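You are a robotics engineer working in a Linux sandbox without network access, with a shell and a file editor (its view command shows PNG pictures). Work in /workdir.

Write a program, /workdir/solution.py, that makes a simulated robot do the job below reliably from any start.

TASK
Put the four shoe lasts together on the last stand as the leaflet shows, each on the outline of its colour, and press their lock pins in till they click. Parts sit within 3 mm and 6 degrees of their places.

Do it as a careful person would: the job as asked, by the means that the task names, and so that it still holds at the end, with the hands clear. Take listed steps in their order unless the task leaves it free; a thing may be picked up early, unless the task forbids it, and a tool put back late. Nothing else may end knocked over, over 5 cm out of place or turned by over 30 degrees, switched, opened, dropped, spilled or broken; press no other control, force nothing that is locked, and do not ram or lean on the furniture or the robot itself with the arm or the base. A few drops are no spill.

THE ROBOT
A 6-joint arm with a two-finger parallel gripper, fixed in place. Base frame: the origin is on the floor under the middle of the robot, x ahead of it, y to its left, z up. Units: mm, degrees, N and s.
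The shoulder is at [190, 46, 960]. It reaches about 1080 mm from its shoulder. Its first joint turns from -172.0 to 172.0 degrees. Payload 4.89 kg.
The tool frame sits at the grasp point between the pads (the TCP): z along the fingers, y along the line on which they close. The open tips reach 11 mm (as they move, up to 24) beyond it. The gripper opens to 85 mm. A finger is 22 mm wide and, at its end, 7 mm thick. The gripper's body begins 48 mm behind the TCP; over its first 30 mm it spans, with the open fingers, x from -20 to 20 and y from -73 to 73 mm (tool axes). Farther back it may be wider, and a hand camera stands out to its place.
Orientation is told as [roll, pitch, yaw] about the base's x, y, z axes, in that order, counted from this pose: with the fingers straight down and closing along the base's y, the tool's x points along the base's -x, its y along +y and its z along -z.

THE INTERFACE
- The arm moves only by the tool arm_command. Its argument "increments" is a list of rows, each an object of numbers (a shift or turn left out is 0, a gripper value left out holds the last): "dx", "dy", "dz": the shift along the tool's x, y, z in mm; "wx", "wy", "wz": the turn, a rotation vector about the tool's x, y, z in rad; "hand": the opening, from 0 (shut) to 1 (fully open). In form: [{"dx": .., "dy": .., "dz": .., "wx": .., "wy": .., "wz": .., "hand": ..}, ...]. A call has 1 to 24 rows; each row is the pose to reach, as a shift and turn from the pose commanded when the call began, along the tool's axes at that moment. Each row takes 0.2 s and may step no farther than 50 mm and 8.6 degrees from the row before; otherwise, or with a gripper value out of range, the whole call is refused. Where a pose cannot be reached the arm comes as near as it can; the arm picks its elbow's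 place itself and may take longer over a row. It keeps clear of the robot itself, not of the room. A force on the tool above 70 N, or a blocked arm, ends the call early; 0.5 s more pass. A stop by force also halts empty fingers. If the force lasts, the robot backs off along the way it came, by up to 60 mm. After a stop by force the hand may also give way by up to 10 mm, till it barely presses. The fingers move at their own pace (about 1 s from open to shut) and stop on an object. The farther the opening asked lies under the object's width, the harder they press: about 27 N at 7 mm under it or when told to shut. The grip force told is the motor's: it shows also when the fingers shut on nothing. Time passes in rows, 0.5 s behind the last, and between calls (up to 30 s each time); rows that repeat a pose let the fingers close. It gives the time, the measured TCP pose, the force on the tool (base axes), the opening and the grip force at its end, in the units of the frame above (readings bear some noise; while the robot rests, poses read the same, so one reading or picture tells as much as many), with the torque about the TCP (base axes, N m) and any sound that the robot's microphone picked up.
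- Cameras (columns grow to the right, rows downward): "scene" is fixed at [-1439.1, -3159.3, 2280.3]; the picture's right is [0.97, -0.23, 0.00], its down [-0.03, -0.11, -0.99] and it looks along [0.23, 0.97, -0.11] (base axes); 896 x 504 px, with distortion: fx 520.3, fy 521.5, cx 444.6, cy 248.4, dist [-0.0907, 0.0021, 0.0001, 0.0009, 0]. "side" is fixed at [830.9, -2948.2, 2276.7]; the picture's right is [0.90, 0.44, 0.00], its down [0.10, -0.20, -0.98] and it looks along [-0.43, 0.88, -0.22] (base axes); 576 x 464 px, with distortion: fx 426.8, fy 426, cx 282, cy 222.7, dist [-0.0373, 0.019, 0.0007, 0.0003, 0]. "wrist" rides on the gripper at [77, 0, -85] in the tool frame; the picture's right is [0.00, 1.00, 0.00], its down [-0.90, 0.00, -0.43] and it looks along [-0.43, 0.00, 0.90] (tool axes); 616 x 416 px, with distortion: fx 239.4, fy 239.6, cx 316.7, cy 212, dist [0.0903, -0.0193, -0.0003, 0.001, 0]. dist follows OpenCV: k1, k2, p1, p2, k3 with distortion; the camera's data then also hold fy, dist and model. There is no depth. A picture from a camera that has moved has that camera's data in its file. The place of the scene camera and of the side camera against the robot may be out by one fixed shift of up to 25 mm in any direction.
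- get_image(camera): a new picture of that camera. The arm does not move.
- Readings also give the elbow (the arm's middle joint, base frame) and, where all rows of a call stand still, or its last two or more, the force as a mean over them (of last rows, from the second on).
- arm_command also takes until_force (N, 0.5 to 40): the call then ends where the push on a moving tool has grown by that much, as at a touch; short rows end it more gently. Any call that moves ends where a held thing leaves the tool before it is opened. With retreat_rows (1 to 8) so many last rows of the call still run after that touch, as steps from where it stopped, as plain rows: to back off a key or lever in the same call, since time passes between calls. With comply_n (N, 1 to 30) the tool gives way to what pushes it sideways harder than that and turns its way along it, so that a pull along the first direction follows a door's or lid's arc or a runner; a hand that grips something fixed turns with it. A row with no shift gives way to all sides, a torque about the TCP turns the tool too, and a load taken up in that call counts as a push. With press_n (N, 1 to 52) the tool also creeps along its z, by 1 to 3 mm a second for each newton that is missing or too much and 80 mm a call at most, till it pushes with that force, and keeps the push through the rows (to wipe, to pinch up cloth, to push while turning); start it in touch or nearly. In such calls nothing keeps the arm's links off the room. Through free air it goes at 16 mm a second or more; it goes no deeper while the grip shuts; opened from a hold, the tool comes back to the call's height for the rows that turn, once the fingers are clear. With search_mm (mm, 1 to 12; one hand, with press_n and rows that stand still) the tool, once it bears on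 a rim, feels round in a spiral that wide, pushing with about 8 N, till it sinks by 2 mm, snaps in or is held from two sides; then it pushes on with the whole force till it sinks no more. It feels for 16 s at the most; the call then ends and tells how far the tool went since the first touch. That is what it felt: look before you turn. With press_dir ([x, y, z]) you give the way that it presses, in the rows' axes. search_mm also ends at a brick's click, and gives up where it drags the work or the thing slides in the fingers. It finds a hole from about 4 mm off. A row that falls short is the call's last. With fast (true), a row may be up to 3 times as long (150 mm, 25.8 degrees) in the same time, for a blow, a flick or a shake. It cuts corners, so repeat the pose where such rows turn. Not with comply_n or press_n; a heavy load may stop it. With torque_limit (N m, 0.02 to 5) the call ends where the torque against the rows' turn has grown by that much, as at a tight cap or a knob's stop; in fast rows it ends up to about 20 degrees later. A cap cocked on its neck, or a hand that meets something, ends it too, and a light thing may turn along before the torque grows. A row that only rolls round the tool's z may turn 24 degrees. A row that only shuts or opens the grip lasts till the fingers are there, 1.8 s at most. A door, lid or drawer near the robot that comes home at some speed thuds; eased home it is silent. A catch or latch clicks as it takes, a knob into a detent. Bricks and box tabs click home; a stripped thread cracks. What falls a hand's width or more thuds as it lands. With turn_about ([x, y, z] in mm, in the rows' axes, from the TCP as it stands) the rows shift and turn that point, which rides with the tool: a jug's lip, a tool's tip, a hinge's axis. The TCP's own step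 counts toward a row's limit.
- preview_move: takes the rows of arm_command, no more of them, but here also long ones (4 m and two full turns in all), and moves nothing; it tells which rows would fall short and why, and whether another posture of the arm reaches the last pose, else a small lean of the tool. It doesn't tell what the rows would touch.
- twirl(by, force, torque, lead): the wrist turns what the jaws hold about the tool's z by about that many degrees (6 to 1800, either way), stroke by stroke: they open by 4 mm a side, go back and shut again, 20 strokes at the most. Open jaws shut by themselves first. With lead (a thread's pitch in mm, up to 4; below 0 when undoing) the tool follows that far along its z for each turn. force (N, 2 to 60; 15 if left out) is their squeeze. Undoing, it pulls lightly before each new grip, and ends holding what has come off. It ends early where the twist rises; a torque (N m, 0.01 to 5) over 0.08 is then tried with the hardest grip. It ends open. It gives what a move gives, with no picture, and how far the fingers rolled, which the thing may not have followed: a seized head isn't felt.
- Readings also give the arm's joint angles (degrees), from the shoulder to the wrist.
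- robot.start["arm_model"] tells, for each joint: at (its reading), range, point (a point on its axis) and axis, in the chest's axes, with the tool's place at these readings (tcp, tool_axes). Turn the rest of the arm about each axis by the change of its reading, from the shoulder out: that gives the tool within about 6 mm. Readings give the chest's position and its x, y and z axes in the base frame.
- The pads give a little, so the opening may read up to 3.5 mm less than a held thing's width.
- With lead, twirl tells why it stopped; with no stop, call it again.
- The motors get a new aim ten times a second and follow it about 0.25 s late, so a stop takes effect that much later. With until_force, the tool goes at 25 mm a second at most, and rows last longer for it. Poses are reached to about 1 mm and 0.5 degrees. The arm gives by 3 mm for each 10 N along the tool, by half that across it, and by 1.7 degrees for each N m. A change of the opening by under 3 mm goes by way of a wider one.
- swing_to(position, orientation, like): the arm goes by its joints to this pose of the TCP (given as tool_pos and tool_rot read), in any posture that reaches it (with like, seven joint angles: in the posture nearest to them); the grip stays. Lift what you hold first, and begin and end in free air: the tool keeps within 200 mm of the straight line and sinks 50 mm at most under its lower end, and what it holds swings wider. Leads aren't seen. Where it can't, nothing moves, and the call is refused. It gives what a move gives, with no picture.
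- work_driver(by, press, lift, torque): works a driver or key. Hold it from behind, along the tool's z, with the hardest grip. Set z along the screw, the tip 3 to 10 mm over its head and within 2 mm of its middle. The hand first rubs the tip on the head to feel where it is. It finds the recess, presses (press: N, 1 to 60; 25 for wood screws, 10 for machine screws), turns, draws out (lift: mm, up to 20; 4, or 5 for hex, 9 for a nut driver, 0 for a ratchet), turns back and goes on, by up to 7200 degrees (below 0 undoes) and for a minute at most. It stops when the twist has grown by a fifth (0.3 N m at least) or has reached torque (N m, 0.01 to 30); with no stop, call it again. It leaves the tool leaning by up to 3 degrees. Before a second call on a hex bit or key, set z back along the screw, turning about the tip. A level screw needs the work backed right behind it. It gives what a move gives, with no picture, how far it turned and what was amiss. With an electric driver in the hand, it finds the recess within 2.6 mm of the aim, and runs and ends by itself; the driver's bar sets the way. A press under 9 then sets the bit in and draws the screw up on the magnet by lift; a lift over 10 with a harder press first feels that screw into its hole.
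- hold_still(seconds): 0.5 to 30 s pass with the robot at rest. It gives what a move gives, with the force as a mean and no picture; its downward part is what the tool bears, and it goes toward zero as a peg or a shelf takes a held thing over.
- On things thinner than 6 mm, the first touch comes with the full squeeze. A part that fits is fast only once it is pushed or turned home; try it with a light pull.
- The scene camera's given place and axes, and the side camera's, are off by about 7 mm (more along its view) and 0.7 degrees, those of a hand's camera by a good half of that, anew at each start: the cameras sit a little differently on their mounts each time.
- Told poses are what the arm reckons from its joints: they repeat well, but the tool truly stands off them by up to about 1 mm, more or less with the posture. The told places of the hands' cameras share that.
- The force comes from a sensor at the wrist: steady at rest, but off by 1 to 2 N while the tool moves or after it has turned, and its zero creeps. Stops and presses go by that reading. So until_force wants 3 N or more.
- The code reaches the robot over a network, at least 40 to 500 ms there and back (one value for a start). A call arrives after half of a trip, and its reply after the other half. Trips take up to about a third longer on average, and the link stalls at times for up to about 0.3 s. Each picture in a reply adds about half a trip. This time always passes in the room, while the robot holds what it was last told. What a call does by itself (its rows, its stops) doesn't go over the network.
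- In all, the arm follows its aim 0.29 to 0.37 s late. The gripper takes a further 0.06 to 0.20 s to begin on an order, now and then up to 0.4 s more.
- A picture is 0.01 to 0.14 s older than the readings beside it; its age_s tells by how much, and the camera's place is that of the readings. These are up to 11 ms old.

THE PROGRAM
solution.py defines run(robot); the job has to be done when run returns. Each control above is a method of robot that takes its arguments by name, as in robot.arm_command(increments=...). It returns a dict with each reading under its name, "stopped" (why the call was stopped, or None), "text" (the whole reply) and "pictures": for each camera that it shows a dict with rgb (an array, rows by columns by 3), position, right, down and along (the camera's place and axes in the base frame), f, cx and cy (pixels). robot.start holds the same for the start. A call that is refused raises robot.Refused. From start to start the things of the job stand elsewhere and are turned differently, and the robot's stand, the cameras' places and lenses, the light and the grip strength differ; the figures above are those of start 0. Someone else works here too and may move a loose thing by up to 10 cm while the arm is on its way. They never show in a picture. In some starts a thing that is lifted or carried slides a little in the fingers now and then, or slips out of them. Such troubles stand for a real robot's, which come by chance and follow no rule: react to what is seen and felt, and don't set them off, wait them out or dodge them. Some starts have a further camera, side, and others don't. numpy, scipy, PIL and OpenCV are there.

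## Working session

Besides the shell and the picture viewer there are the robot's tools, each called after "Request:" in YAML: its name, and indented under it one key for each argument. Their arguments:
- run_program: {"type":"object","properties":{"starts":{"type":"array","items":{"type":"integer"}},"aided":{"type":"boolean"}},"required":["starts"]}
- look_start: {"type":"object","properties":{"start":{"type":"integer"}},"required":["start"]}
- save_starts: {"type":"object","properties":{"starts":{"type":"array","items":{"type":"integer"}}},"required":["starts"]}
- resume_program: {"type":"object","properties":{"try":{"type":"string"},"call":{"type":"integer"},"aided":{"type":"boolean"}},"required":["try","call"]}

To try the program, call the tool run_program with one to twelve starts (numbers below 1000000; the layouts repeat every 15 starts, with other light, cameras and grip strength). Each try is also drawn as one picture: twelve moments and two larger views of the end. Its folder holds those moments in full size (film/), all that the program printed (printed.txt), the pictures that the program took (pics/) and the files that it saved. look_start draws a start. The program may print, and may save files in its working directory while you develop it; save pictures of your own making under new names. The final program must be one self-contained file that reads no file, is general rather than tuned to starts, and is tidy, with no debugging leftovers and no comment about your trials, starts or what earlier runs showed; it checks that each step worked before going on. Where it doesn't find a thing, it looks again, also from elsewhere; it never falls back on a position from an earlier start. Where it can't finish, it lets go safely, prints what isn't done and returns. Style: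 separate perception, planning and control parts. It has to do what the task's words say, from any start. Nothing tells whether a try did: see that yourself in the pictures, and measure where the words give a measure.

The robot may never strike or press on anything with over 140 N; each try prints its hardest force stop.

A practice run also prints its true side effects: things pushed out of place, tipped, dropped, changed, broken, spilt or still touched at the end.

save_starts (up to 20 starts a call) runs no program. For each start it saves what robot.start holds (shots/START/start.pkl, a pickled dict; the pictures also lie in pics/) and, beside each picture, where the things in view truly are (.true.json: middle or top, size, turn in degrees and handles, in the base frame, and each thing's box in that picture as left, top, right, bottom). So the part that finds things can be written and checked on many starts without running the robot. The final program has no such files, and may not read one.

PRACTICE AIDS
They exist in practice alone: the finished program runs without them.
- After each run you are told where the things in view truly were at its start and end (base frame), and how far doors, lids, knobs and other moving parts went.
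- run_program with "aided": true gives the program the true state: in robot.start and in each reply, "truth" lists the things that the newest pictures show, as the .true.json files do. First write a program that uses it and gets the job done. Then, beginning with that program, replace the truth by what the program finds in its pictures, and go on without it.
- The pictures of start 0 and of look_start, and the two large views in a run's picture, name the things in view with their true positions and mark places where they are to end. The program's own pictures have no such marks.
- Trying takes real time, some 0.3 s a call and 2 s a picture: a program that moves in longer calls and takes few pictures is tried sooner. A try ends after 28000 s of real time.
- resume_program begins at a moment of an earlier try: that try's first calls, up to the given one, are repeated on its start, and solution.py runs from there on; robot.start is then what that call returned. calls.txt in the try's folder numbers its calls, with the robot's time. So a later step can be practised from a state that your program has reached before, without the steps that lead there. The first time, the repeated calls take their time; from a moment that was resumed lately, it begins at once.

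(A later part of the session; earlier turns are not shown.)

Request:
run_program:
  starts: [302,308,309,310,311,312,313,314,315,316]
  aided: true

```text
start 302: the program ran to its end; ended at 1197 s after 604 calls; force stops 0; side effects: none; picture: runs/027_start302/film.png
truly, at the start (base frame, mm): green last heel middle [885.0, -8.0, 774.0], turned -32.0 degrees; green last forepart middle [620.0, -387.0, 751.0], turned -9.0 degrees; green instep block middle [583.0, 298.0, 763.0], turned 159.0 degrees; yellow last heel middle [740.0, -374.0, 774.0], turned 165.0 degrees; yellow last forepart middle [973.0, 200.0, 751.0], turned -76.0 degrees; yellow instep block middle [876.0, -203.0, 763.0], turned 106.0 degrees; blue last heel middle [817.0, 225.0, 774.0], turned 72.0 degrees; blue last forepart middle [570.0, -539.0, 751.0], turned 151.0 degrees; blue instep block middle [704.0, 264.0, 763.0], turned 77.0 degrees; orange last heel middle [851.0, -117.0, 774.0], turned 13.0 degrees; orange last forepart middle [627.0, 104.0, 751.0], turned -16.0 degrees; orange instep block middle [725.0, -634.0, 763.0], turned -67.0 degrees; lock pin middle [800.0, 95.0, 755.0], turned -49.0 degrees; lock pin middle [520.0, -164.0, 755.0], turned -179.0 degrees; lock pin middle [671.0, -327.0, 755.0], turned -173.0 degrees; pin block middle [570.0, -135.0, 749.0], turned -90.0 degrees
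truly, at the end (base frame, mm): green last heel middle [785.0, -3.0, 786.0], turned 179.0 degrees; green last forepart middle [722.0, -3.0, 763.0], turned 180.0 degrees; green instep block middle [736.0, -3.0, 797.0], turned -180.0 degrees; yellow last heel middle [786.0, -91.0, 786.0], turned 180.0 degrees; yellow last forepart middle [719.0, -91.0, 763.0], turned 179.0 degrees; yellow instep block middle [733.0, -90.0, 797.0], turned 179.0 degrees; blue last heel middle [787.0, -179.0, 786.0], turned 180.0 degrees; blue last forepart middle [716.0, -179.0, 763.0], turned 179.0 degrees; blue instep block middle [732.0, -179.0, 797.0], turned 179.0 degrees; orange last heel middle [788.0, -267.0, 786.0], turned -179.0 degrees; orange last forepart middle [713.0, -267.0, 763.0], turned 180.0 degrees; orange instep block middle [729.0, -267.0, 797.0], turned -180.0 degrees; lock pin middle [782.0, -3.0, 815.0], turned -46.0 degrees; lock pin middle [782.0, -267.0, 815.0], turned 172.0 degrees; lock pin middle [782.0, -179.0, 815.0], turned -178.0 degrees; lock pin middle [782.0, -91.0, 815.0], turned -165.0 degrees
placed 16 clicks 4 looks 152 t 1196.8 cpu 50 | s been move|26:blue heel slipped out o|55:orange forepart slipped|65:orange forepart slipped|80:orange forepart is not |120:orange instep slipped |136:lock pin slipped out o|152:Done: four lasts are t

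start 308: the program ran to its end; ended at 1217 s after 497 calls; force stops 0; side effects: none; picture: runs/027_start308/film.png
truly, at the start (base frame, mm): green last heel middle [789.0, 507.0, 774.0], turned -47.0 degrees; green last forepart middle [889.0, -87.0, 751.0], turned -89.0 degrees; green instep block middle [895.0, 275.0, 763.0], turned 112.0 degrees; yellow last heel middle [667.0, -280.0, 774.0], turned -128.0 degrees; yellow last forepart middle [695.0, 296.0, 751.0], turned 104.0 degrees; yellow instep block middle [1001.0, -320.0, 763.0], turned 112.0 degrees; blue last heel middle [698.0, 198.0, 774.0], turned 171.0 degrees; blue last forepart middle [683.0, -422.0, 751.0], turned -147.0 degrees; blue instep block middle [808.0, 350.0, 763.0], turned 103.0 degrees; orange last heel middle [587.0, -236.0, 774.0], turned -22.0 degrees; orange last forepart middle [541.0, 202.0, 751.0], turned -170.0 degrees; orange instep block middle [799.0, -372.0, 763.0], turned -67.0 degrees; lock pin middle [528.0, -14.0, 755.0], turned 111.0 degrees; lock pin middle [518.0, -135.0, 755.0], turned -22.0 degrees; lock pin middle [730.0, -286.0, 755.0], turned 128.0 degrees; lock pin middle [601.0, 114.0, 755.0], turned -168.0 degrees
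truly, at the end (base frame, mm): green last heel middle [785.0, 97.0, 786.0], turned -180.0 degrees; green last forepart middle [721.0, 97.0, 763.0], turned 180.0 degrees; green instep block middle [735.0, 98.0, 797.0], turned 180.0 degrees; yellow last heel middle [786.0, 9.0, 786.0], turned 180.0 degrees; yellow last forepart middle [719.0, 9.0, 763.0], turned -180.0 degrees; yellow instep block middle [734.0, 9.0, 797.0], turned -180.0 degrees; blue last heel middle [787.0, -78.0, 786.0], turned -180.0 degrees; blue last forepart middle [716.0, -79.0, 763.0], turned -180.0 degrees; blue instep block middle [732.0, -78.0, 797.0], turned -180.0 degrees; orange last heel middle [788.0, -167.0, 786.0], turned 180.0 degrees; orange last forepart middle [713.0, -167.0, 763.0], turned 180.0 degrees; orange instep block middle [729.0, -167.0, 797.0], turned 180.0 degrees; lock pin middle [782.0, 9.0, 815.0], turned 108.0 degrees; lock pin middle [782.0, -167.0, 815.0], turned 11.0 degrees; lock pin middle [782.0, -78.0, 815.0], turned 171.0 degrees; lock pin middle [782.0, 97.0, 815.0], turned -171.0 degrees
placed 16 clicks 4 looks 116 t 1216.8 cpu 57 | 55:green forepart slipped |98:lock pin slipped out of|116:Done: four lasts are t

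start 309: the program ran to its end; ended at 854 s after 402 calls; force stops 0; side effects: none; picture: runs/027_start309/film.png
truly, at the start (base frame, mm): green last heel middle [815.0, 230.0, 774.0], turned -130.0 degrees; green last forepart middle [899.0, -329.0, 751.0], turned -51.0 degrees; green instep block middle [723.0, 222.0, 763.0], turned 65.0 degrees; yellow last heel middle [868.0, -96.0, 774.0], turned -101.0 degrees; yellow last forepart middle [852.0, 57.0, 751.0], turned -90.0 degrees; yellow instep block middle [765.0, -455.0, 763.0], turned 153.0 degrees; blue last heel middle [693.0, 505.0, 774.0], turned -80.0 degrees; blue last forepart middle [589.0, -440.0, 751.0], turned 179.0 degrees; blue instep block middle [802.0, 326.0, 763.0], turned -173.0 degrees; orange last heel middle [649.0, -346.0, 774.0], turned -11.0 degrees; orange last forepart middle [597.0, 201.0, 751.0], turned 15.0 degrees; orange instep block middle [876.0, -449.0, 763.0], turned -2.0 degrees; lock pin middle [567.0, -36.0, 755.0], turned 106.0 degrees; lock pin middle [550.0, -191.0, 755.0], turned 27.0 degrees; lock pin middle [776.0, -295.0, 755.0], turned -51.0 degrees; lock pin middle [604.0, -231.0, 755.0], turned 151.0 degrees
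truly, at the end (base frame, mm): green last heel middle [785.0, 97.0, 786.0], turned 180.0 degrees; green last forepart middle [722.0, 97.0, 763.0], turned 180.0 degrees; green instep block middle [735.0, 97.0, 797.0], turned 180.0 degrees; yellow last heel middle [786.0, 9.0, 786.0], turned -180.0 degrees; yellow last forepart middle [719.0, 9.0, 763.0], turned 180.0 degrees; yellow instep block middle [734.0, 9.0, 797.0], turned -180.0 degrees; blue last heel middle [787.0, -79.0, 786.0], turned -180.0 degrees; blue last forepart middle [716.0, -79.0, 763.0], turned -180.0 degrees; blue instep block middle [731.0, -79.0, 797.0], turned -180.0 degrees; orange last heel middle [789.0, -167.0, 786.0], turned 180.0 degrees; orange last forepart middle [713.0, -167.0, 763.0], turned 180.0 degrees; orange instep block middle [730.0, -167.0, 797.0], turned -180.0 degrees; lock pin middle [782.0, -79.0, 815.0], turned 102.0 degrees; lock pin middle [782.0, -167.0, 815.0], turned 29.0 degrees; lock pin middle [782.0, 97.0, 815.0], turned -6.0 degrees; lock pin middle [782.0, 9.0, 815.0], turned -163.0 degrees
placed 16 clicks 4 looks 103 t 854.1 cpu 38 | 40:blue forepart slipped o|103:Done: four lasts are t

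start 310: the program ran to its end; ended at 783 s after 399 calls; force stops 0; side effects: none; picture: runs/027_start310/film.png
truly, at the start (base frame, mm): green last heel middle [754.0, 247.0, 774.0], turned 75.0 degrees; green last forepart middle [696.0, -443.0, 751.0], turned 145.0 degrees; green instep block middle [769.0, 164.0, 763.0], turned -94.0 degrees; yellow last heel middle [772.0, -708.0, 774.0], turned 9.0 degrees; yellow last forepart middle [524.0, 148.0, 751.0], turned -72.0 degrees; yellow instep block middle [863.0, -574.0, 763.0], turned 94.0 degrees; blue last heel middle [792.0, -22.0, 774.0], turned -41.0 degrees; blue last forepart middle [714.0, -556.0, 751.0], turned 6.0 degrees; blue instep block middle [646.0, 43.0, 763.0], turned -180.0 degrees; orange last heel middle [796.0, -385.0, 774.0], turned -86.0 degrees; orange last forepart middle [855.0, 160.0, 751.0], turned 85.0 degrees; orange instep block middle [989.0, -548.0, 763.0], turned -32.0 degrees; lock pin middle [549.0, -342.0, 755.0], turned 82.0 degrees; lock pin middle [770.0, 46.0, 755.0], turned -136.0 degrees; lock pin middle [542.0, -524.0, 755.0], turned 44.0 degrees; lock pin middle [813.0, -200.0, 755.0], turned -118.0 degrees
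truly, at the end (base frame, mm): green last heel middle [735.0, -53.0, 786.0], turned -180.0 degrees; green last forepart middle [671.0, -53.0, 763.0], turned 180.0 degrees; green instep block middle [685.0, -53.0, 797.0], turned 179.0 degrees; yellow last heel middle [736.0, -141.0, 786.0], turned 180.0 degrees; yellow last forepart middle [669.0, -141.0, 763.0], turned -180.0 degrees; yellow instep block middle [683.0, -140.0, 797.0], turned 179.0 degrees; blue last heel middle [737.0, -229.0, 786.0], turned -180.0 degrees; blue last forepart middle [666.0, -230.0, 763.0], turned -180.0 degrees; blue instep block middle [681.0, -229.0, 797.0], turned 180.0 degrees; orange last heel middle [739.0, -317.0, 786.0], turned -180.0 degrees; orange last forepart middle [663.0, -317.0, 763.0], turned -180.0 degrees; orange instep block middle [680.0, -317.0, 797.0], turned 180.0 degrees; lock pin middle [732.0, -317.0, 815.0], turned 84.0 degrees; lock pin middle [732.0, -53.0, 815.0], turned -134.0 degrees; lock pin middle [732.0, -141.0, 815.0], turned 88.0 degrees; lock pin middle [732.0, -229.0, 815.0], turned -119.0 degrees
placed 16 clicks 4 looks 105 t 782.9 cpu 31 | 105:Done: four lasts are t

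start 311: the program ran to its end; ended at 797 s after 397 calls; force stops 0; side effects: none; picture: runs/027_start311/film.png
truly, at the start (base frame, mm): green last heel middle [915.0, 131.0, 774.0], turned -64.0 degrees; green last forepart middle [907.0, -127.0, 751.0], turned 77.0 degrees; green instep block middle [657.0, 30.0, 763.0], turned -37.0 degrees; yellow last heel middle [909.0, -445.0, 774.0], turned 112.0 degrees; yellow last forepart middle [641.0, 321.0, 751.0], turned -151.0 degrees; yellow instep block middle [755.0, -591.0, 763.0], turned 173.0 degrees; blue last heel middle [888.0, 54.0, 774.0], turned -69.0 degrees; blue last forepart middle [702.0, -463.0, 751.0], turned 150.0 degrees; blue instep block middle [938.0, 225.0, 763.0], turned -97.0 degrees; orange last heel middle [828.0, -423.0, 774.0], turned 13.0 degrees; orange last forepart middle [739.0, 171.0, 751.0], turned -153.0 degrees; orange instep block middle [961.0, -564.0, 763.0], turned -47.0 degrees; lock pin middle [613.0, 144.0, 755.0], turned 26.0 degrees; lock pin middle [578.0, 71.0, 755.0], turned -159.0 degrees; lock pin middle [736.0, -351.0, 755.0], turned -178.0 degrees; pin block middle [620.0, -135.0, 749.0], turned -90.0 degrees
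truly, at the end (base frame, mm): green last heel middle [835.0, -3.0, 786.0], turned -180.0 degrees; green last forepart middle [772.0, -3.0, 763.0], turned -180.0 degrees; green instep block middle [785.0, -3.0, 797.0], turned -180.0 degrees; yellow last heel middle [836.0, -91.0, 786.0], turned -180.0 degrees; yellow last forepart middle [768.0, -91.0, 763.0], turned 179.0 degrees; yellow instep block middle [783.0, -91.0, 797.0], turned 180.0 degrees; blue last heel middle [837.0, -179.0, 786.0], turned 180.0 degrees; blue last forepart middle [765.0, -179.0, 763.0], turned 180.0 degrees; blue instep block middle [781.0, -179.0, 797.0], turned 180.0 degrees; orange last heel middle [838.0, -267.0, 786.0], turned -180.0 degrees; orange last forepart middle [763.0, -267.0, 763.0], turned -180.0 degrees; orange instep block middle [779.0, -267.0, 797.0], turned -180.0 degrees; lock pin middle [832.0, -91.0, 815.0], turned 28.0 degrees; lock pin middle [832.0, -3.0, 815.0], turned -159.0 degrees; lock pin middle [832.0, -267.0, 815.0], turned -178.0 degrees; lock pin middle [832.0, -179.0, 815.0], turned -28.0 degrees
placed 16 clicks 4 looks 104 t 797.3 cpu 37 | 21:grip on green heel is n|104:Done: four lasts are t

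start 312: the program ran to its end; ended at 746 s after 385 calls; force stops 0; side effects: none; picture: runs/027_start312/film.png
truly, at the start (base frame, mm): green last heel middle [523.0, 240.0, 774.0], turned -53.0 degrees; green last forepart middle [952.0, -467.0, 751.0], turned 78.0 degrees; green instep block middle [823.0, 278.0, 763.0], turned -174.0 degrees; yellow last heel middle [748.0, -406.0, 774.0], turned 87.0 degrees; yellow last forepart middle [738.0, 422.0, 751.0], turned 180.0 degrees; yellow instep block middle [716.0, -324.0, 763.0], turned 58.0 degrees; blue last heel middle [542.0, 322.0, 774.0], turned 40.0 degrees; blue last forepart middle [613.0, -509.0, 751.0], turned -98.0 degrees; blue instep block middle [725.0, 163.0, 763.0], turned 143.0 degrees; orange last heel middle [510.0, -372.0, 774.0], turned -116.0 degrees; orange last forepart middle [538.0, 141.0, 751.0], turned 4.0 degrees; orange instep block middle [715.0, -518.0, 763.0], turned 44.0 degrees; lock pin middle [511.0, -297.0, 755.0], turned 99.0 degrees; lock pin middle [576.0, -271.0, 755.0], turned -21.0 degrees; lock pin middle [629.0, -403.0, 755.0], turned -107.0 degrees; lock pin middle [803.0, -266.0, 755.0], turned 76.0 degrees
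truly, at the end (base frame, mm): green last heel middle [735.0, 47.0, 786.0], turned 180.0 degrees; green last forepart middle [671.0, 47.0, 763.0], turned 180.0 degrees; green instep block middle [686.0, 48.0, 797.0], turned 180.0 degrees; yellow last heel middle [736.0, -41.0, 786.0], turned -180.0 degrees; yellow last forepart middle [668.0, -41.0, 763.0], turned -180.0 degrees; yellow instep block middle [683.0, -41.0, 797.0], turned -180.0 degrees; blue last heel middle [737.0, -129.0, 786.0], turned -180.0 degrees; blue last forepart middle [666.0, -129.0, 763.0], turned 180.0 degrees; blue instep block middle [681.0, -129.0, 797.0], turned -180.0 degrees; orange last heel middle [738.0, -217.0, 786.0], turned -180.0 degrees; orange last forepart middle [663.0, -217.0, 763.0], turned -180.0 degrees; orange instep block middle [679.0, -217.0, 797.0], turned -180.0 degrees; lock pin middle [732.0, -41.0, 815.0], turned 145.0 degrees; lock pin middle [732.0, -129.0, 815.0], turned -18.0 degrees; lock pin middle [732.0, 47.0, 815.0], turned -62.0 degrees; lock pin middle [732.0, -217.0, 815.0], turned 76.0 degrees
placed 16 clicks 4 looks 99 t 746.2 cpu 33 | 99:Done: four lasts are to

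start 313: the program ran to its end; ended at 1123 s after 510 calls; force stops 0; side effects: none; picture: runs/027_start313/film.png
truly, at the start (base frame, mm): green last heel middle [800.0, 421.0, 774.0], turned 101.0 degrees; green last forepart middle [613.0, -270.0, 751.0], turned 112.0 degrees; green instep block middle [1016.0, 195.0, 763.0], turned -73.0 degrees; yellow last heel middle [953.0, -289.0, 774.0], turned 56.0 degrees; yellow last forepart middle [930.0, 385.0, 751.0], turned 176.0 degrees; yellow instep block middle [805.0, -351.0, 763.0], turned 89.0 degrees; blue last heel middle [815.0, 167.0, 774.0], turned -163.0 degrees; blue last forepart middle [656.0, -469.0, 751.0], turned 154.0 degrees; blue instep block middle [926.0, -19.0, 763.0], turned 121.0 degrees; orange last heel middle [593.0, -373.0, 774.0], turned 68.0 degrees; orange last forepart middle [652.0, 164.0, 751.0], turned 44.0 degrees; orange instep block middle [912.0, -507.0, 763.0], turned 98.0 degrees; lock pin middle [799.0, 248.0, 755.0], turned -99.0 degrees; lock pin middle [753.0, 168.0, 755.0], turned -24.0 degrees; lock pin middle [563.0, -160.0, 755.0], turned 79.0 degrees
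truly, at the end (base frame, mm): green last heel middle [835.0, 48.0, 786.0], turned 180.0 degrees; green last forepart middle [771.0, 48.0, 763.0], turned 179.0 degrees; green instep block middle [785.0, 48.0, 797.0], turned 180.0 degrees; yellow last heel middle [836.0, -41.0, 786.0], turned -180.0 degrees; yellow last forepart middle [768.0, -41.0, 763.0], turned 180.0 degrees; yellow instep block middle [784.0, -41.0, 797.0], turned -180.0 degrees; blue last heel middle [837.0, -129.0, 786.0], turned 180.0 degrees; blue last forepart middle [766.0, -129.0, 763.0], turned 180.0 degrees; blue instep block middle [781.0, -128.0, 797.0], turned 180.0 degrees; orange last heel middle [839.0, -216.0, 786.0], turned 180.0 degrees; orange last forepart middle [763.0, -216.0, 763.0], turned 180.0 degrees; orange instep block middle [780.0, -217.0, 797.0], turned -180.0 degrees; lock pin middle [832.0, -41.0, 815.0], turned -99.0 degrees; lock pin middle [832.0, 48.0, 815.0], turned -23.0 degrees; lock pin middle [832.0, -129.0, 815.0], turned 77.0 degrees; lock pin middle [832.0, -216.0, 815.0], turned -117.0 degrees
placed 16 clicks 4 looks 121 t 1123.0 cpu 50 | 84:green instep cannot be |121:Done: four lasts are t

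start 314: the program ran to its end; ended at 723 s after 369 calls; force stops 0; side effects: none; picture: runs/027_start314/film.png
truly, at the start (base frame, mm): green last heel middle [697.0, 221.0, 774.0], turned -49.0 degrees; green last forepart middle [703.0, -677.0, 751.0], turned -170.0 degrees; green instep block middle [880.0, 156.0, 763.0], turned -85.0 degrees; yellow last heel middle [661.0, -435.0, 774.0], turned -70.0 degrees; yellow last forepart middle [537.0, 183.0, 751.0], turned 161.0 degrees; yellow instep block middle [655.0, -524.0, 763.0], turned 44.0 degrees; blue last heel middle [834.0, 70.0, 774.0], turned 111.0 degrees; blue last forepart middle [541.0, -563.0, 751.0], turned -108.0 degrees; blue instep block middle [745.0, 130.0, 763.0], turned -14.0 degrees; orange last heel middle [801.0, -365.0, 774.0], turned -166.0 degrees; orange last forepart middle [700.0, 401.0, 751.0], turned -34.0 degrees; orange instep block middle [907.0, -507.0, 763.0], turned 178.0 degrees; lock pin middle [510.0, 40.0, 755.0], turned -176.0 degrees; lock pin middle [784.0, -246.0, 755.0], turned 61.0 degrees; lock pin middle [658.0, 65.0, 755.0], turned -11.0 degrees; lock pin middle [830.0, -83.0, 755.0], turned 81.0 degrees
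truly, at the end (base frame, mm): green last heel middle [735.0, -3.0, 786.0], turned 180.0 degrees; green last forepart middle [671.0, -4.0, 763.0], turned -180.0 degrees; green instep block middle [685.0, -3.0, 797.0], turned 180.0 degrees; yellow last heel middle [736.0, -91.0, 786.0], turned -179.0 degrees; yellow last forepart middle [668.0, -92.0, 763.0], turned -180.0 degrees; yellow instep block middle [684.0, -91.0, 797.0], turned -180.0 degrees; blue last heel middle [737.0, -179.0, 786.0], turned -180.0 degrees; blue last forepart middle [665.0, -179.0, 763.0], turned 180.0 degrees; blue instep block middle [681.0, -179.0, 797.0], turned -180.0 degrees; orange last heel middle [739.0, -267.0, 786.0], turned 180.0 degrees; orange last forepart middle [663.0, -267.0, 763.0], turned -180.0 degrees; orange instep block middle [679.0, -267.0, 797.0], turned 180.0 degrees; lock pin middle [732.0, -3.0, 815.0], turned -178.0 degrees; lock pin middle [732.0, -267.0, 815.0], turned 50.0 degrees; lock pin middle [732.0, -91.0, 815.0], turned -15.0 degrees; lock pin middle [732.0, -179.0, 815.0], turned 75.0 degrees
placed 16 clicks 4 looks 95 t 722.6 cpu 29 | 95:Done: four lasts are to

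start 315: the program ran to its end; ended at 1093 s after 516 calls; force stops 0; side effects: none; picture: runs/027_start315/film.png
truly, at the start (base frame, mm): green last heel middle [885.0, 289.0, 774.0], turned 178.0 degrees; green last forepart middle [594.0, -535.0, 751.0], turned 121.0 degrees; green instep block middle [805.0, 154.0, 763.0], turned -59.0 degrees; yellow last heel middle [799.0, -341.0, 774.0], turned 138.0 degrees; yellow last forepart middle [681.0, 216.0, 751.0], turned -90.0 degrees; yellow instep block middle [519.0, -346.0, 763.0], turned -148.0 degrees; blue last heel middle [510.0, 345.0, 774.0], turned 143.0 degrees; blue last forepart middle [739.0, -486.0, 751.0], turned -19.0 degrees; blue instep block middle [777.0, 246.0, 763.0], turned -16.0 degrees; orange last heel middle [604.0, -350.0, 774.0], turned 100.0 degrees; orange last forepart middle [535.0, 168.0, 751.0], turned -173.0 degrees; orange instep block middle [919.0, -506.0, 763.0], turned -118.0 degrees; lock pin middle [819.0, -49.0, 755.0], turned -109.0 degrees; lock pin middle [693.0, -274.0, 755.0], turned -80.0 degrees; lock pin middle [801.0, -168.0, 755.0], turned 163.0 degrees; pin block middle [520.0, -85.0, 749.0], turned -90.0 degrees
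truly, at the end (base frame, mm): green last heel middle [735.0, 47.0, 786.0], turned 180.0 degrees; green last forepart middle [671.0, 47.0, 763.0], turned 180.0 degrees; green instep block middle [685.0, 47.0, 797.0], turned 180.0 degrees; yellow last heel middle [736.0, -41.0, 786.0], turned 180.0 degrees; yellow last forepart middle [668.0, -40.0, 763.0], turned 179.0 degrees; yellow instep block middle [683.0, -40.0, 797.0], turned 180.0 degrees; blue last heel middle [737.0, -129.0, 786.0], turned 180.0 degrees; blue last forepart middle [666.0, -129.0, 763.0], turned -180.0 degrees; blue instep block middle [682.0, -128.0, 797.0], turned 180.0 degrees; orange last heel middle [738.0, -217.0, 786.0], turned 180.0 degrees; orange last forepart middle [663.0, -216.0, 763.0], turned 179.0 degrees; orange instep block middle [679.0, -216.0, 797.0], turned 179.0 degrees; lock pin middle [732.0, -41.0, 815.0], turned -110.0 degrees; lock pin middle [732.0, 47.0, 815.0], turned 21.0 degrees; lock pin middle [732.0, -129.0, 815.0], turned 165.0 degrees; lock pin middle [732.0, -217.0, 815.0], turned -60.0 degrees
placed 16 clicks 4 looks 122 t 1092.5 cpu 43 | 27:something has been move|76:green instep slipped ou|97:orange instep cannot be|122:Done: four lasts are t

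start 316: the program ran to its end; ended at 1102 s after 505 calls; force stops 0; side effects: none; picture: runs/027_start316/film.png
truly, at the start (base frame, mm): green last heel middle [592.0, 277.0, 774.0], turned 151.0 degrees; green last forepart middle [369.0, -461.0, 751.0], turned 109.0 degrees; green instep block middle [734.0, 365.0, 763.0], turned 159.0 degrees; yellow last heel middle [685.0, -214.0, 774.0], turned 155.0 degrees; yellow last forepart middle [431.0, 152.0, 751.0], turned 133.0 degrees; yellow instep block middle [544.0, -372.0, 763.0], turned -176.0 degrees; blue last heel middle [678.0, -92.0, 774.0], turned -153.0 degrees; blue last forepart middle [486.0, -477.0, 751.0], turned 19.0 degrees; blue instep block middle [453.0, 298.0, 763.0], turned -118.0 degrees; orange last heel middle [842.0, -358.0, 774.0], turned 149.0 degrees; orange last forepart middle [584.0, 158.0, 751.0], turned -77.0 degrees; orange instep block middle [550.0, -616.0, 763.0], turned -11.0 degrees; lock pin middle [344.0, -375.0, 755.0], turned -5.0 degrees; lock pin middle [420.0, -228.0, 755.0], turned 26.0 degrees; lock pin middle [317.0, -116.0, 755.0], turned -33.0 degrees; lock pin middle [582.0, -437.0, 755.0], turned 8.0 degrees
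truly, at the end (base frame, mm): green last heel middle [585.0, -3.0, 786.0], turned 180.0 degrees; green last forepart middle [522.0, -3.0, 763.0], turned 180.0 degrees; green instep block middle [535.0, -3.0, 797.0], turned 180.0 degrees; yellow last heel middle [586.0, -91.0, 786.0], turned -179.0 degrees; yellow last forepart middle [519.0, -90.0, 763.0], turned 179.0 degrees; yellow instep block middle [533.0, -91.0, 797.0], turned -180.0 degrees; blue last heel middle [587.0, -179.0, 786.0], turned -180.0 degrees; blue last forepart middle [515.0, -179.0, 763.0], turned -180.0 degrees; blue instep block middle [532.0, -179.0, 797.0], turned 180.0 degrees; orange last heel middle [588.0, -267.0, 786.0], turned 180.0 degrees; orange last forepart middle [513.0, -267.0, 763.0], turned 180.0 degrees; orange instep block middle [529.0, -266.0, 797.0], turned 179.0 degrees; lock pin middle [582.0, -267.0, 815.0], turned 39.0 degrees; lock pin middle [582.0, -179.0, 815.0], turned 69.0 degrees; lock pin middle [582.0, -91.0, 815.0], turned -26.0 degrees; lock pin middle [582.0, -3.0, 815.0], turned 51.0 degrees
placed 16 clicks 4 looks 114 t 1102.2 cpu 53 | 85:grip on lock pin is not|114:Done: four lasts are t
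```

```bash
cd /workdir; for s in 311 316; do grep -B11 -A2 "not as planned" runs/027_start$s/log.txt | cut -c1-210 | grep -v LOOK; echo; done; for s in 313 315; do grep -E "slid|cannot" runs/027_start$s/log.txt | cut -c1-170; done
```

```text
  refit take_aim<carry_out<advance gh score 1.00 [-0.2  0.4 -0.  -0.  -0.  -1.6] TRUE-me [-1.5 -0.  -0.4] yaw 1 tilt 0/0
    grip<come_down<carry_out<advance t111 [-102.3 -264.7  127.5] short [0. 0. 0. 0. 0. 0.] F [-7.1 -0.5 -1.7] gap 60.2 0.1   
    come_down<carry_out<advance t114 [-101.7 -265.6   86.3] short [ 0.1  0.3 -0.5  0.2  0.1  0.4] F [0.3 0.3 0. ] gap 60.2 0.1   
    come_down<carry_out<advance t116 [-101.2 -265.2   48.4] short [-0.4 -0.1  0.6 -0.3  0.  -0.1] F [0.1 0.1 0.4] gap 60.2 0.1   
    lower<come_down<carry_out t118 [-101.8 -265.4   41.8] short [ 0.2  0.1 -0.   0.2  0.1 -0.1] F [-0.2 -0.1 -0.1] gap 60.2 0.1   
    grip<grip<fit<carry_out t120 [-101.8 -265.4   41.8] short [-0.  -0.   0.  -0.   0.1  0. ] F [-0.1 -0.1 -0.1] gap 0.0 19.4   
  refit grip<fit<carry_out<advance gh score 0.01 [ 1.8 -5.1 -0.  -0.  -0.   0.2] TRUE-me [-97.3  -1.   -0.4] yaw 24 tilt 0/0
    grip<grip<fit<carry_out t122 [-101.8 -265.4   41.9] short [-0.  -0.   0.1  0.   0.   0. ] F [0.3 0.  0.1] gap 59.5 0.1   
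    withdraw<abandon<grip t124 [-102.  -265.2  121.5] short [ 0.2 -0.2 -0.4 -0.  -0.2 -0. ] F [ 0.2 -0.1 -1. ] gap 59.5 0.0   
!! lose gh TRUE-me [-95.5  -6.   -0.4] yaw 24 tilt 0/0
!! Trying again: the grip on the green heel is not as planned.
    travel<_views_from<look_at t126 [-123.6 -275.   159.5] short [-0.7 -0.2 -0.4  0.2 -0.1 -0.1] F [-0.6 -0.3 -1.4] gap 85.1 0.0   

    travel<carry_out<advance t574 [-16.2 302.8 118.9] short [-1.2 -0.6 -0.1 -0.2  0.  -0. ] F [-2.3  4.  -0.4] gap 85.0 0.1   
  refit take_aim<carry_out<advance _p score 0.90 [-0.2  0.1  0.   0.  -0.  -0. ] TRUE-me [ 0.4 -0.7 -0.9] yaw 0 tilt 0/0
    grip<come_down<carry_out<advance t576 [-16.2 302.6 118.9] short [0.  0.2 0.  0.  0.  0. ] F [-2.6  3.7 -0.6] gap 39.9 0.1   
    come_down<carry_out<advance t579 [-17.6 301.2  79.6] short [ 0.4  0.9  0.6 -0.1  0.1 -0. ] F [ 0.1 -0.6  0. ] gap 39.9 0.0   
    come_down<carry_out<advance t582 [-16.4 302.3  39.8] short [-0.8 -0.2 -0.2  0.3  0.2  0. ] F [-0.1 -0.3 -0.4] gap 39.9 0.0   
    lower<come_down<carry_out t584 [-17.5 301.8  34.3] short [ 0.3  0.3  0.3  0.1 -0.4  0. ] F [-0.5  0.5  0. ] gap 39.9 0.1   
    grip<grip<fit<carry_out t585 [-17.4 301.8  34.3] short [-0.1 -0.   0.   0.   0.   0. ] F [-0.5 -0.2 -0.2] gap 0.0 18.1   
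    grip<grip<fit<carry_out t587 [-17.4 301.8  34.3] short [ 0.  0. -0.  0.  0.  0.] F [-0.3  0.4 -0.4] gap 39.9 0.1   
    withdraw<abandon<grip t589 [-17.8 301.9 114.3] short [ 0.4 -0.1 -0.   0.  -0.   0. ] F [0.  0.  0.2] gap 39.9 0.1   
!! lose _p TRUE-me [ 0.4 -0.7 -0.9] yaw 0 tilt 0/0
!! Trying again: the grip on the lock pin is not as planned.
    travel<_views_from<look_at t590 [-17.6 302.  119.4] short [-0.2 -0.1 -0.6  0.  -0.   0. ] F [-0.4 -0.4 -0.2] gap 39.9 0.0   
    travel<_views_from<look_at t596 [-43.6 297.8 159.7] short [ 0.8  0.4 -0.1  0.1  0.   0.2] F [ 2.2 -3.8  0. ] gap 84.7 0.1   

!! slid gi [ 1.7  1.6 -3.6  5.9 -1.1 -0.7] TRUE-me [ 0.7 -1.   0. ] yaw 4 tilt 8/6
!! Trying again: the green instep cannot be put down as it is held.
!! slid oi [ 0.2 -0.7 -0.9 -2.4 -0.4  1.1] TRUE-me [ 0.6 -0.  -0.7] yaw -1 tilt 3/3
!! slid bh [-0.4  0.5 -2.5 -1.2  2.9 -0.1] TRUE-me [ 1.  -0.9 -0.2] yaw 0 tilt 5/3
!! slid bh [ 0.3  0.4 -0.5 -1.   1.3 -0.9] TRUE-me [ 1.  -0.9  0.8] yaw 1 tilt 2/1
!! slid bi [-1.  -0.2 -2.6  0.1  0.3  0.2] TRUE-me [ 1.6  0.4 -0.2] yaw 0 tilt 1/0
!! slid oi [ 3.2  0.2 -3.6  5.5 -3.5 -1.9] TRUE-me [ 0.7 -2.6 -3.9] yaw 6 tilt 13/7
!! slid oi [ 0.5 -1.3 -1.3 -0.3 -3.6  1.7] TRUE-me [-0.3 -2.1 -1.9] yaw 5 tilt 10/3
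!! slid oi [-0.  -1.4 -1.  -4.5 -4.1  3.2] TRUE-me [0.2 0.  0.6] yaw 3 tilt 7/6
!! Trying again: the orange instep cannot be put down as it is held.
```

Request:
run_program:
  starts: [900050,900051,900052,900053,900054,900055]
  aided: true

```text
start 900050: the program ran to its end; ended at 2145 s after 833 calls; force stops 0; side effects: none; picture: runs/028_start900050/film.png
truly, at the start (base frame, mm): green last heel middle [603.0, 252.0, 774.0], turned -177.0 degrees; green last forepart middle [712.0, -467.0, 751.0], turned 162.0 degrees; green instep block middle [865.0, 204.0, 763.0], turned -135.0 degrees; yellow last heel middle [541.0, -251.0, 774.0], turned 64.0 degrees; yellow last forepart middle [699.0, 171.0, 751.0], turned -171.0 degrees; yellow instep block middle [594.0, -441.0, 763.0], turned -8.0 degrees; blue last heel middle [891.0, 80.0, 774.0], turned 59.0 degrees; blue last forepart middle [616.0, -633.0, 751.0], turned -46.0 degrees; blue instep block middle [925.0, 324.0, 763.0], turned 23.0 degrees; orange last heel middle [671.0, -369.0, 774.0], turned -6.0 degrees; orange last forepart middle [714.0, 406.0, 751.0], turned 144.0 degrees; orange instep block middle [848.0, -382.0, 763.0], turned -27.0 degrees; lock pin middle [856.0, 8.0, 755.0], turned 160.0 degrees; lock pin middle [533.0, 176.0, 755.0], turned -122.0 degrees; lock pin middle [608.0, -124.0, 756.0], turned -5.0 degrees; pin block middle [586.0, -86.0, 749.0], turned -99.0 degrees
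truly, at the end (base frame, mm): green last heel middle [785.0, -3.0, 786.0], turned -180.0 degrees; green last forepart middle [721.0, -4.0, 763.0], turned -180.0 degrees; green instep block middle [736.0, -4.0, 797.0], turned -180.0 degrees; yellow last heel middle [786.0, -91.0, 786.0], turned 180.0 degrees; yellow last forepart middle [718.0, -91.0, 763.0], turned 180.0 degrees; yellow instep block middle [733.0, -91.0, 797.0], turned -180.0 degrees; blue last heel middle [787.0, -179.0, 786.0], turned 180.0 degrees; blue last forepart middle [716.0, -180.0, 763.0], turned -180.0 degrees; blue instep block middle [731.0, -179.0, 797.0], turned -180.0 degrees; orange last heel middle [789.0, -267.0, 786.0], turned -180.0 degrees; orange last forepart middle [713.0, -267.0, 763.0], turned 180.0 degrees; orange instep block middle [729.0, -268.0, 797.0], turned -180.0 degrees; lock pin middle [782.0, -267.0, 815.0], turned 161.0 degrees; lock pin middle [782.0, -91.0, 815.0], turned -87.0 degrees; lock pin middle [782.0, -3.0, 815.0], turned -167.0 degrees; lock pin middle [782.0, -179.0, 815.0], turned 7.0 degrees
placed 16 clicks 4 looks 216 t 2144.5 cpu 145 | art slipped|108:yellow forepart slippe|126:yellow instep slipped |131:blue instep slipped ou|154:lock pin slipped out o|182:lock pin slipped out o|191:lock pin slipped out o|216:Done: four lasts are t

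start 900051: the program ran to its end; ended at 1774 s after 859 calls; force stops 0; side effects: none; picture: runs/028_start900051/film.png
truly, at the start (base frame, mm): green last heel middle [758.0, 231.0, 774.0], turned 93.0 degrees; green last forepart middle [808.0, -295.0, 751.0], turned -10.0 degrees; green instep block middle [851.0, 422.0, 763.0], turned -15.0 degrees; yellow last heel middle [801.0, -393.0, 774.0], turned -35.0 degrees; yellow last forepart middle [881.0, 172.0, 751.0], turned 152.0 degrees; yellow instep block middle [541.0, -390.0, 763.0], turned -96.0 degrees; blue last heel middle [685.0, 375.0, 774.0], turned 70.0 degrees; blue last forepart middle [779.0, -575.0, 751.0], turned 44.0 degrees; blue instep block middle [589.0, 374.0, 763.0], turned 90.0 degrees; orange last heel middle [872.0, -158.0, 774.0], turned 172.0 degrees; orange last forepart middle [661.0, 205.0, 751.0], turned -51.0 degrees; orange instep block middle [640.0, -427.0, 763.0], turned 30.0 degrees; lock pin middle [621.0, -327.0, 755.0], turned 22.0 degrees; lock pin middle [622.0, 50.0, 755.0], turned 43.0 degrees; lock pin middle [892.0, -9.0, 755.0], turned -81.0 degrees; lock pin middle [549.0, 64.0, 755.0], turned -40.0 degrees
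truly, at the end (base frame, mm): green last heel middle [785.0, 47.0, 786.0], turned -180.0 degrees; green last forepart middle [721.0, 47.0, 763.0], turned 180.0 degrees; green instep block middle [736.0, 47.0, 797.0], turned 180.0 degrees; yellow last heel middle [786.0, -41.0, 786.0], turned 180.0 degrees; yellow last forepart middle [718.0, -41.0, 763.0], turned 180.0 degrees; yellow instep block middle [734.0, -41.0, 797.0], turned 180.0 degrees; blue last heel middle [787.0, -129.0, 786.0], turned -180.0 degrees; blue last forepart middle [716.0, -129.0, 763.0], turned 180.0 degrees; blue instep block middle [731.0, -129.0, 797.0], turned -180.0 degrees; orange last heel middle [788.0, -217.0, 786.0], turned 180.0 degrees; orange last forepart middle [713.0, -217.0, 763.0], turned 180.0 degrees; orange instep block middle [729.0, -217.0, 797.0], turned 180.0 degrees; lock pin middle [782.0, -217.0, 815.0], turned -4.0 degrees; lock pin middle [782.0, 47.0, 815.0], turned 73.0 degrees; lock pin middle [782.0, -129.0, 815.0], turned -177.0 degrees; lock pin middle [782.0, -41.0, 815.0], turned -57.0 degrees
placed 16 clicks 4 looks 219 t 1774.3 cpu 138 |  slipped ou|133:blue instep slipped ou|161:lock pin slipped out o|168:lock pin slipped out o|175:lock pin slipped out o|189:lock pin slipped out o|198:lock pin slipped out o|219:Done: four lasts are t

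start 900052: the program ran to its end; ended at 2420 s after 1150 calls; force stops 0; side effects: none; picture: runs/028_start900052/film.png
truly, at the start (base frame, mm): green last heel middle [564.0, 200.0, 774.0], turned -74.0 degrees; green last forepart middle [571.0, -329.0, 751.0], turned -115.0 degrees; green instep block middle [960.0, 125.0, 763.0], turned -50.0 degrees; yellow last heel middle [941.0, -480.0, 774.0], turned -106.0 degrees; yellow last forepart middle [614.0, 357.0, 751.0], turned 41.0 degrees; yellow instep block middle [888.0, -583.0, 763.0], turned -82.0 degrees; blue last heel middle [801.0, 114.0, 774.0], turned -7.0 degrees; blue last forepart middle [655.0, -575.0, 751.0], turned -26.0 degrees; blue instep block middle [768.0, 317.0, 763.0], turned 122.0 degrees; orange last heel middle [706.0, -398.0, 774.0], turned 23.0 degrees; orange last forepart middle [584.0, 66.0, 751.0], turned 125.0 degrees; orange instep block middle [796.0, -502.0, 763.0], turned -9.0 degrees; lock pin middle [869.0, -59.0, 755.0], turned -63.0 degrees; lock pin middle [617.0, -138.0, 755.0], turned -176.0 degrees; lock pin middle [831.0, -396.0, 755.0], turned -93.0 degrees; pin block middle [570.0, -135.0, 749.0], turned -90.0 degrees
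truly, at the end (base frame, mm): green last heel middle [785.0, -3.0, 786.0], turned -180.0 degrees; green last forepart middle [722.0, -3.0, 763.0], turned -180.0 degrees; green instep block middle [735.0, -3.0, 797.0], turned 180.0 degrees; yellow last heel middle [786.0, -91.0, 786.0], turned -180.0 degrees; yellow last forepart middle [719.0, -91.0, 763.0], turned -180.0 degrees; yellow instep block middle [733.0, -91.0, 797.0], turned -180.0 degrees; blue last heel middle [787.0, -179.0, 786.0], turned -180.0 degrees; blue last forepart middle [716.0, -179.0, 763.0], turned 180.0 degrees; blue instep block middle [731.0, -179.0, 797.0], turned 179.0 degrees; orange last heel middle [789.0, -267.0, 786.0], turned -180.0 degrees; orange last forepart middle [713.0, -267.0, 763.0], turned 180.0 degrees; orange instep block middle [730.0, -268.0, 797.0], turned -180.0 degrees; lock pin middle [782.0, -91.0, 815.0], turned 135.0 degrees; lock pin middle [782.0, -3.0, 815.0], turned -149.0 degrees; lock pin middle [782.0, -179.0, 815.0], turned 59.0 degrees; lock pin middle [782.0, -267.0, 815.0], turned -41.0 degrees
placed 16 clicks 4 looks 319 t 2419.8 cpu 164 |  is not as |181:grip on orange forepar|194:blue instep slipped ou|236:blue instep slipped ou|264:lock pin slipped out o|271:lock pin slipped out o|278:lock pin slipped out o|319:Done: four lasts are t

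start 900053: the program ran to its end; ended at 1042 s after 512 calls; force stops 0; side effects: none; picture: runs/028_start900053/film.png
truly, at the start (base frame, mm): green last heel middle [789.0, 507.0, 774.0], turned -47.0 degrees; green last forepart middle [889.0, -87.0, 751.0], turned -89.0 degrees; green instep block middle [895.0, 275.0, 763.0], turned 112.0 degrees; yellow last heel middle [667.0, -280.0, 774.0], turned -128.0 degrees; yellow last forepart middle [695.0, 296.0, 751.0], turned 104.0 degrees; yellow instep block middle [1001.0, -320.0, 763.0], turned 112.0 degrees; blue last heel middle [698.0, 198.0, 774.0], turned 171.0 degrees; blue last forepart middle [683.0, -422.0, 751.0], turned -147.0 degrees; blue instep block middle [808.0, 350.0, 763.0], turned 103.0 degrees; orange last heel middle [587.0, -236.0, 774.0], turned -22.0 degrees; orange last forepart middle [541.0, 202.0, 751.0], turned -170.0 degrees; orange instep block middle [799.0, -372.0, 763.0], turned -67.0 degrees; lock pin middle [528.0, -14.0, 755.0], turned 111.0 degrees; lock pin middle [518.0, -135.0, 755.0], turned -22.0 degrees; lock pin middle [730.0, -286.0, 755.0], turned 128.0 degrees; lock pin middle [601.0, 114.0, 755.0], turned -168.0 degrees
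truly, at the end (base frame, mm): green last heel middle [785.0, 97.0, 786.0], turned -180.0 degrees; green last forepart middle [721.0, 97.0, 763.0], turned 180.0 degrees; green instep block middle [735.0, 97.0, 797.0], turned 180.0 degrees; yellow last heel middle [786.0, 9.0, 786.0], turned -180.0 degrees; yellow last forepart middle [718.0, 9.0, 763.0], turned 180.0 degrees; yellow instep block middle [734.0, 9.0, 797.0], turned -180.0 degrees; blue last heel middle [787.0, -79.0, 786.0], turned 180.0 degrees; blue last forepart middle [716.0, -79.0, 763.0], turned 180.0 degrees; blue instep block middle [732.0, -79.0, 797.0], turned 180.0 degrees; orange last heel middle [789.0, -167.0, 786.0], turned 179.0 degrees; orange last forepart middle [713.0, -167.0, 763.0], turned -180.0 degrees; orange instep block middle [610.0, -107.0, 750.0], turned -127.0 degrees; lock pin middle [528.0, -14.0, 755.0], turned 111.0 degrees; lock pin middle [550.0, -215.0, 755.0], turned -97.0 degrees; lock pin middle [644.0, -333.0, 755.0], turned -53.0 degrees; lock pin middle [601.0, 114.0, 755.0], turned -168.0 degrees
placed 11 clicks 0 looks 166 t 1041.8 cpu 59 | ge forepart|50:yellow forepart slipped|55:green forepart slipped |78:green instep slipped ou|93:orange instep slipped o|103:yellow instep slipped |112:lock pin slipped out o|166:Not done, as a instep

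start 900054: the program ran to its end; ended at 1552 s after 738 calls; force stops 0; side effects: none; picture: runs/028_start900054/film.png
truly, at the start (base frame, mm): green last heel middle [815.0, 230.0, 774.0], turned -130.0 degrees; green last forepart middle [899.0, -329.0, 751.0], turned -51.0 degrees; green instep block middle [723.0, 222.0, 763.0], turned 65.0 degrees; yellow last heel middle [868.0, -96.0, 774.0], turned -101.0 degrees; yellow last forepart middle [852.0, 57.0, 751.0], turned -90.0 degrees; yellow instep block middle [765.0, -455.0, 763.0], turned 153.0 degrees; blue last heel middle [693.0, 505.0, 774.0], turned -80.0 degrees; blue last forepart middle [589.0, -440.0, 751.0], turned 179.0 degrees; blue instep block middle [802.0, 326.0, 763.0], turned -173.0 degrees; orange last heel middle [649.0, -346.0, 774.0], turned -11.0 degrees; orange last forepart middle [597.0, 201.0, 751.0], turned 15.0 degrees; orange instep block middle [876.0, -449.0, 763.0], turned -2.0 degrees; lock pin middle [567.0, -36.0, 755.0], turned 106.0 degrees; lock pin middle [550.0, -191.0, 755.0], turned 27.0 degrees; lock pin middle [776.0, -295.0, 755.0], turned -51.0 degrees; lock pin middle [604.0, -231.0, 755.0], turned 151.0 degrees
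truly, at the end (base frame, mm): green last heel middle [785.0, 97.0, 786.0], turned -180.0 degrees; green last forepart middle [721.0, 97.0, 763.0], turned -180.0 degrees; green instep block middle [735.0, 97.0, 797.0], turned 180.0 degrees; yellow last heel middle [786.0, 9.0, 786.0], turned -180.0 degrees; yellow last forepart middle [719.0, 9.0, 763.0], turned 180.0 degrees; yellow instep block middle [734.0, 9.0, 797.0], turned -180.0 degrees; blue last heel middle [787.0, -79.0, 786.0], turned -180.0 degrees; blue last forepart middle [716.0, -79.0, 763.0], turned -180.0 degrees; blue instep block middle [731.0, -78.0, 797.0], turned 179.0 degrees; orange last heel middle [789.0, -167.0, 786.0], turned -180.0 degrees; orange last forepart middle [714.0, -167.0, 763.0], turned 179.0 degrees; orange instep block middle [730.0, -167.0, 797.0], turned 179.0 degrees; lock pin middle [782.0, -79.0, 815.0], turned 89.0 degrees; lock pin middle [782.0, 97.0, 815.0], turned 95.0 degrees; lock pin middle [782.0, -167.0, 815.0], turned -97.0 degrees; lock pin middle [782.0, 9.0, 815.0], turned -115.0 degrees
placed 16 clicks 4 looks 188 t 1551.9 cpu 90 | part slipped|87:green forepart slipped |129:blue instep slipped ou|152:lock pin slipped out o|162:lock pin slipped out o|169:lock pin slipped out o|180:lock pin has shifted.|188:Done: four lasts are t

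start 900055: the program ran to its end; ended at 1613 s after 790 calls; force stops 0; side effects: none; picture: runs/028_start900055/film.png
truly, at the start (base frame, mm): green last heel middle [754.0, 247.0, 774.0], turned 75.0 degrees; green last forepart middle [696.0, -443.0, 751.0], turned 145.0 degrees; green instep block middle [769.0, 164.0, 763.0], turned -94.0 degrees; yellow last heel middle [772.0, -708.0, 774.0], turned 9.0 degrees; yellow last forepart middle [524.0, 148.0, 751.0], turned -72.0 degrees; yellow instep block middle [863.0, -574.0, 763.0], turned 94.0 degrees; blue last heel middle [792.0, -22.0, 774.0], turned -41.0 degrees; blue last forepart middle [714.0, -556.0, 751.0], turned 6.0 degrees; blue instep block middle [646.0, 43.0, 763.0], turned -180.0 degrees; orange last heel middle [796.0, -385.0, 774.0], turned -86.0 degrees; orange last forepart middle [855.0, 160.0, 751.0], turned 85.0 degrees; orange instep block middle [989.0, -548.0, 763.0], turned -32.0 degrees; lock pin middle [549.0, -342.0, 755.0], turned 82.0 degrees; lock pin middle [770.0, 46.0, 755.0], turned -136.0 degrees; lock pin middle [542.0, -524.0, 755.0], turned 44.0 degrees; lock pin middle [813.0, -200.0, 755.0], turned -118.0 degrees
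truly, at the end (base frame, mm): green last heel middle [735.0, -53.0, 786.0], turned -180.0 degrees; green last forepart middle [672.0, -53.0, 763.0], turned 180.0 degrees; green instep block middle [686.0, -53.0, 797.0], turned 180.0 degrees; yellow last heel middle [736.0, -141.0, 786.0], turned -180.0 degrees; yellow last forepart middle [669.0, -141.0, 763.0], turned -180.0 degrees; yellow instep block middle [683.0, -141.0, 797.0], turned -180.0 degrees; blue last heel middle [737.0, -229.0, 786.0], turned -180.0 degrees; blue last forepart middle [666.0, -229.0, 763.0], turned 180.0 degrees; blue instep block middle [681.0, -229.0, 797.0], turned -180.0 degrees; orange last heel middle [738.0, -317.0, 786.0], turned 180.0 degrees; orange last forepart middle [663.0, -317.0, 763.0], turned 179.0 degrees; orange instep block middle [679.0, -317.0, 797.0], turned -180.0 degrees; lock pin middle [732.0, -317.0, 815.0], turned 41.0 degrees; lock pin middle [732.0, -53.0, 815.0], turned -135.0 degrees; lock pin middle [732.0, -229.0, 815.0], turned -143.0 degrees; lock pin middle [732.0, -141.0, 815.0], turned -22.0 degrees
placed 16 clicks 4 looks 196 t 1613.2 cpu 99 | t slipped o|91:blue forepart slipped o|119:yellow instep slipped |133:orange instep slipped |148:lock pin slipped out o|157:lock pin slipped out o|164:lock pin slipped out o|196:Done: four lasts are t
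```

```bash
cd /workdir/dev; export OMP_NUM_THREADS=1; python ev.py 900053 88 170; cat rec.py | head -30; python rec.py raw 028_start900053 97 98 99 164
```

```text
90:FIT oi DROP@81,132,112 lose oi[130,-205,-101 t0/0] "of the fingers." 98:U16 oi/128 98:PARK yi(-242,298,3 t0 l30) slid lose yi[0,2,17 t3/0] "of the fingers." 105:U16 oi/128 
105:FIT yi 110:PARK _p(246,100,10 t0 l0) DROP@214,180,59 lose _p[-32,80,-26 t0/1] "of the fingers." 117:U16 oi/128 117:PARK _p(35,251,10 t0 l0) lose oi[0,0,0 t129/129] 124:U15 130:U16 oi/128 lose oi[0,0,-1 t129/129] 142:U16 oi/129 lose oi[0,0,0 t129/129] 154:U16 oi/129 lose oi[0,0,0 t129/129] 159:U15 165:U16 oi/128 "pin, orange pin." 
from core import *
import pickle,glob,time,sys
from vis import grid
np.set_printoptions(precision=1, suppress=True, linewidth=200)
def pname(p): return (p.colour or '_')[0] + p.kind[0]
_C={}
def recs(run):
    if run not in _C: _C[run]=pickle.load(open(sorted(glob.glob(f'/workdir/runs/*{run}/rec.pk' if '_' in str(run) else f'/workdir/runs/*_start{run}/rec.pk'))[-1],'rb'))
    return _C[run]
def get(run,i):
    r=recs(run)[i]; v=View(dict(r['pic'],rgb=cv2.imdecode(r['png'],1)),r['gap'],recs(run)[-1]['mount']); v.truth=r['truth']; v.who=r['who']; v.i=i
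    s=r['scene'] or recs(run)[-1]['scene']; sc=Scene(s['stand']); sc.leaflet,sc.block=s['leaflet'],s['block']; sc.parts=[Part(*p) for p in s['parts']]
    return v,sc
def true_part(v,p):
    ts=[t for t in v.truth if p.kind in t['name'] and (p.colour or 'lock') in t['name']]
    if not ts: return None
    t=min(ts,key=lambda t:length(t['centre']-p.centre)); pts=p.shape.points; R=rotation(z=t['yaw'])
    q=p.at(frame(np.array(t['centre'])-R@((pts.min(0)+pts.max(0))/2),R)); q.tilt=t['tilt']; return q
def draw(v,p,hid=None,size=300,R=70,text='',more=()):
    px=v.project(p.centre); r=R*240/v.depth(p.centre); g=np.linspace(-r,r,size); k=(size-1)/(2*r)
    im=cv2.remap(v.rgb,(px[0]+g[None]+0*g[:,None]).astype('f4'),(px[1]+g[:,None]+0*g[None]).astype('f4'),cv2.INTER_CUBIC)
    for p in (p,*more):
        if p.kind=='pin': _,q,nn=pin_outline(v,p); m=np.zeros(len(q)); good=m<1; sh=v.shows(q,hid); white=(255,0,0)
        else:
            P,q,nn=contour(v,p); white=(255,255,255)
            if not len(q): continue
            m,good=colour_edges(v,p.colour,q,nn,2.5)[:2]; sh=v.shows(q+3*nn,hid)&v.shows(q-2*nn,hid)
        for a,mm,gg,s in zip(q,m,good,sh):
            cv2.circle(im,tuple(((a-px+r)*k).round().astype(int).tolist()),1 if p.kind!='pin' else 0,(0,0,0) if not s else (255,0,255) if not gg else white if abs(mm)<.8 else (255,0,0) if mm>0 else (0,0,255),-1)
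    cv2.putText(im,'%d %s'%(v.i,text),(3,14),0,0.5,(255,0,0)); return im
```

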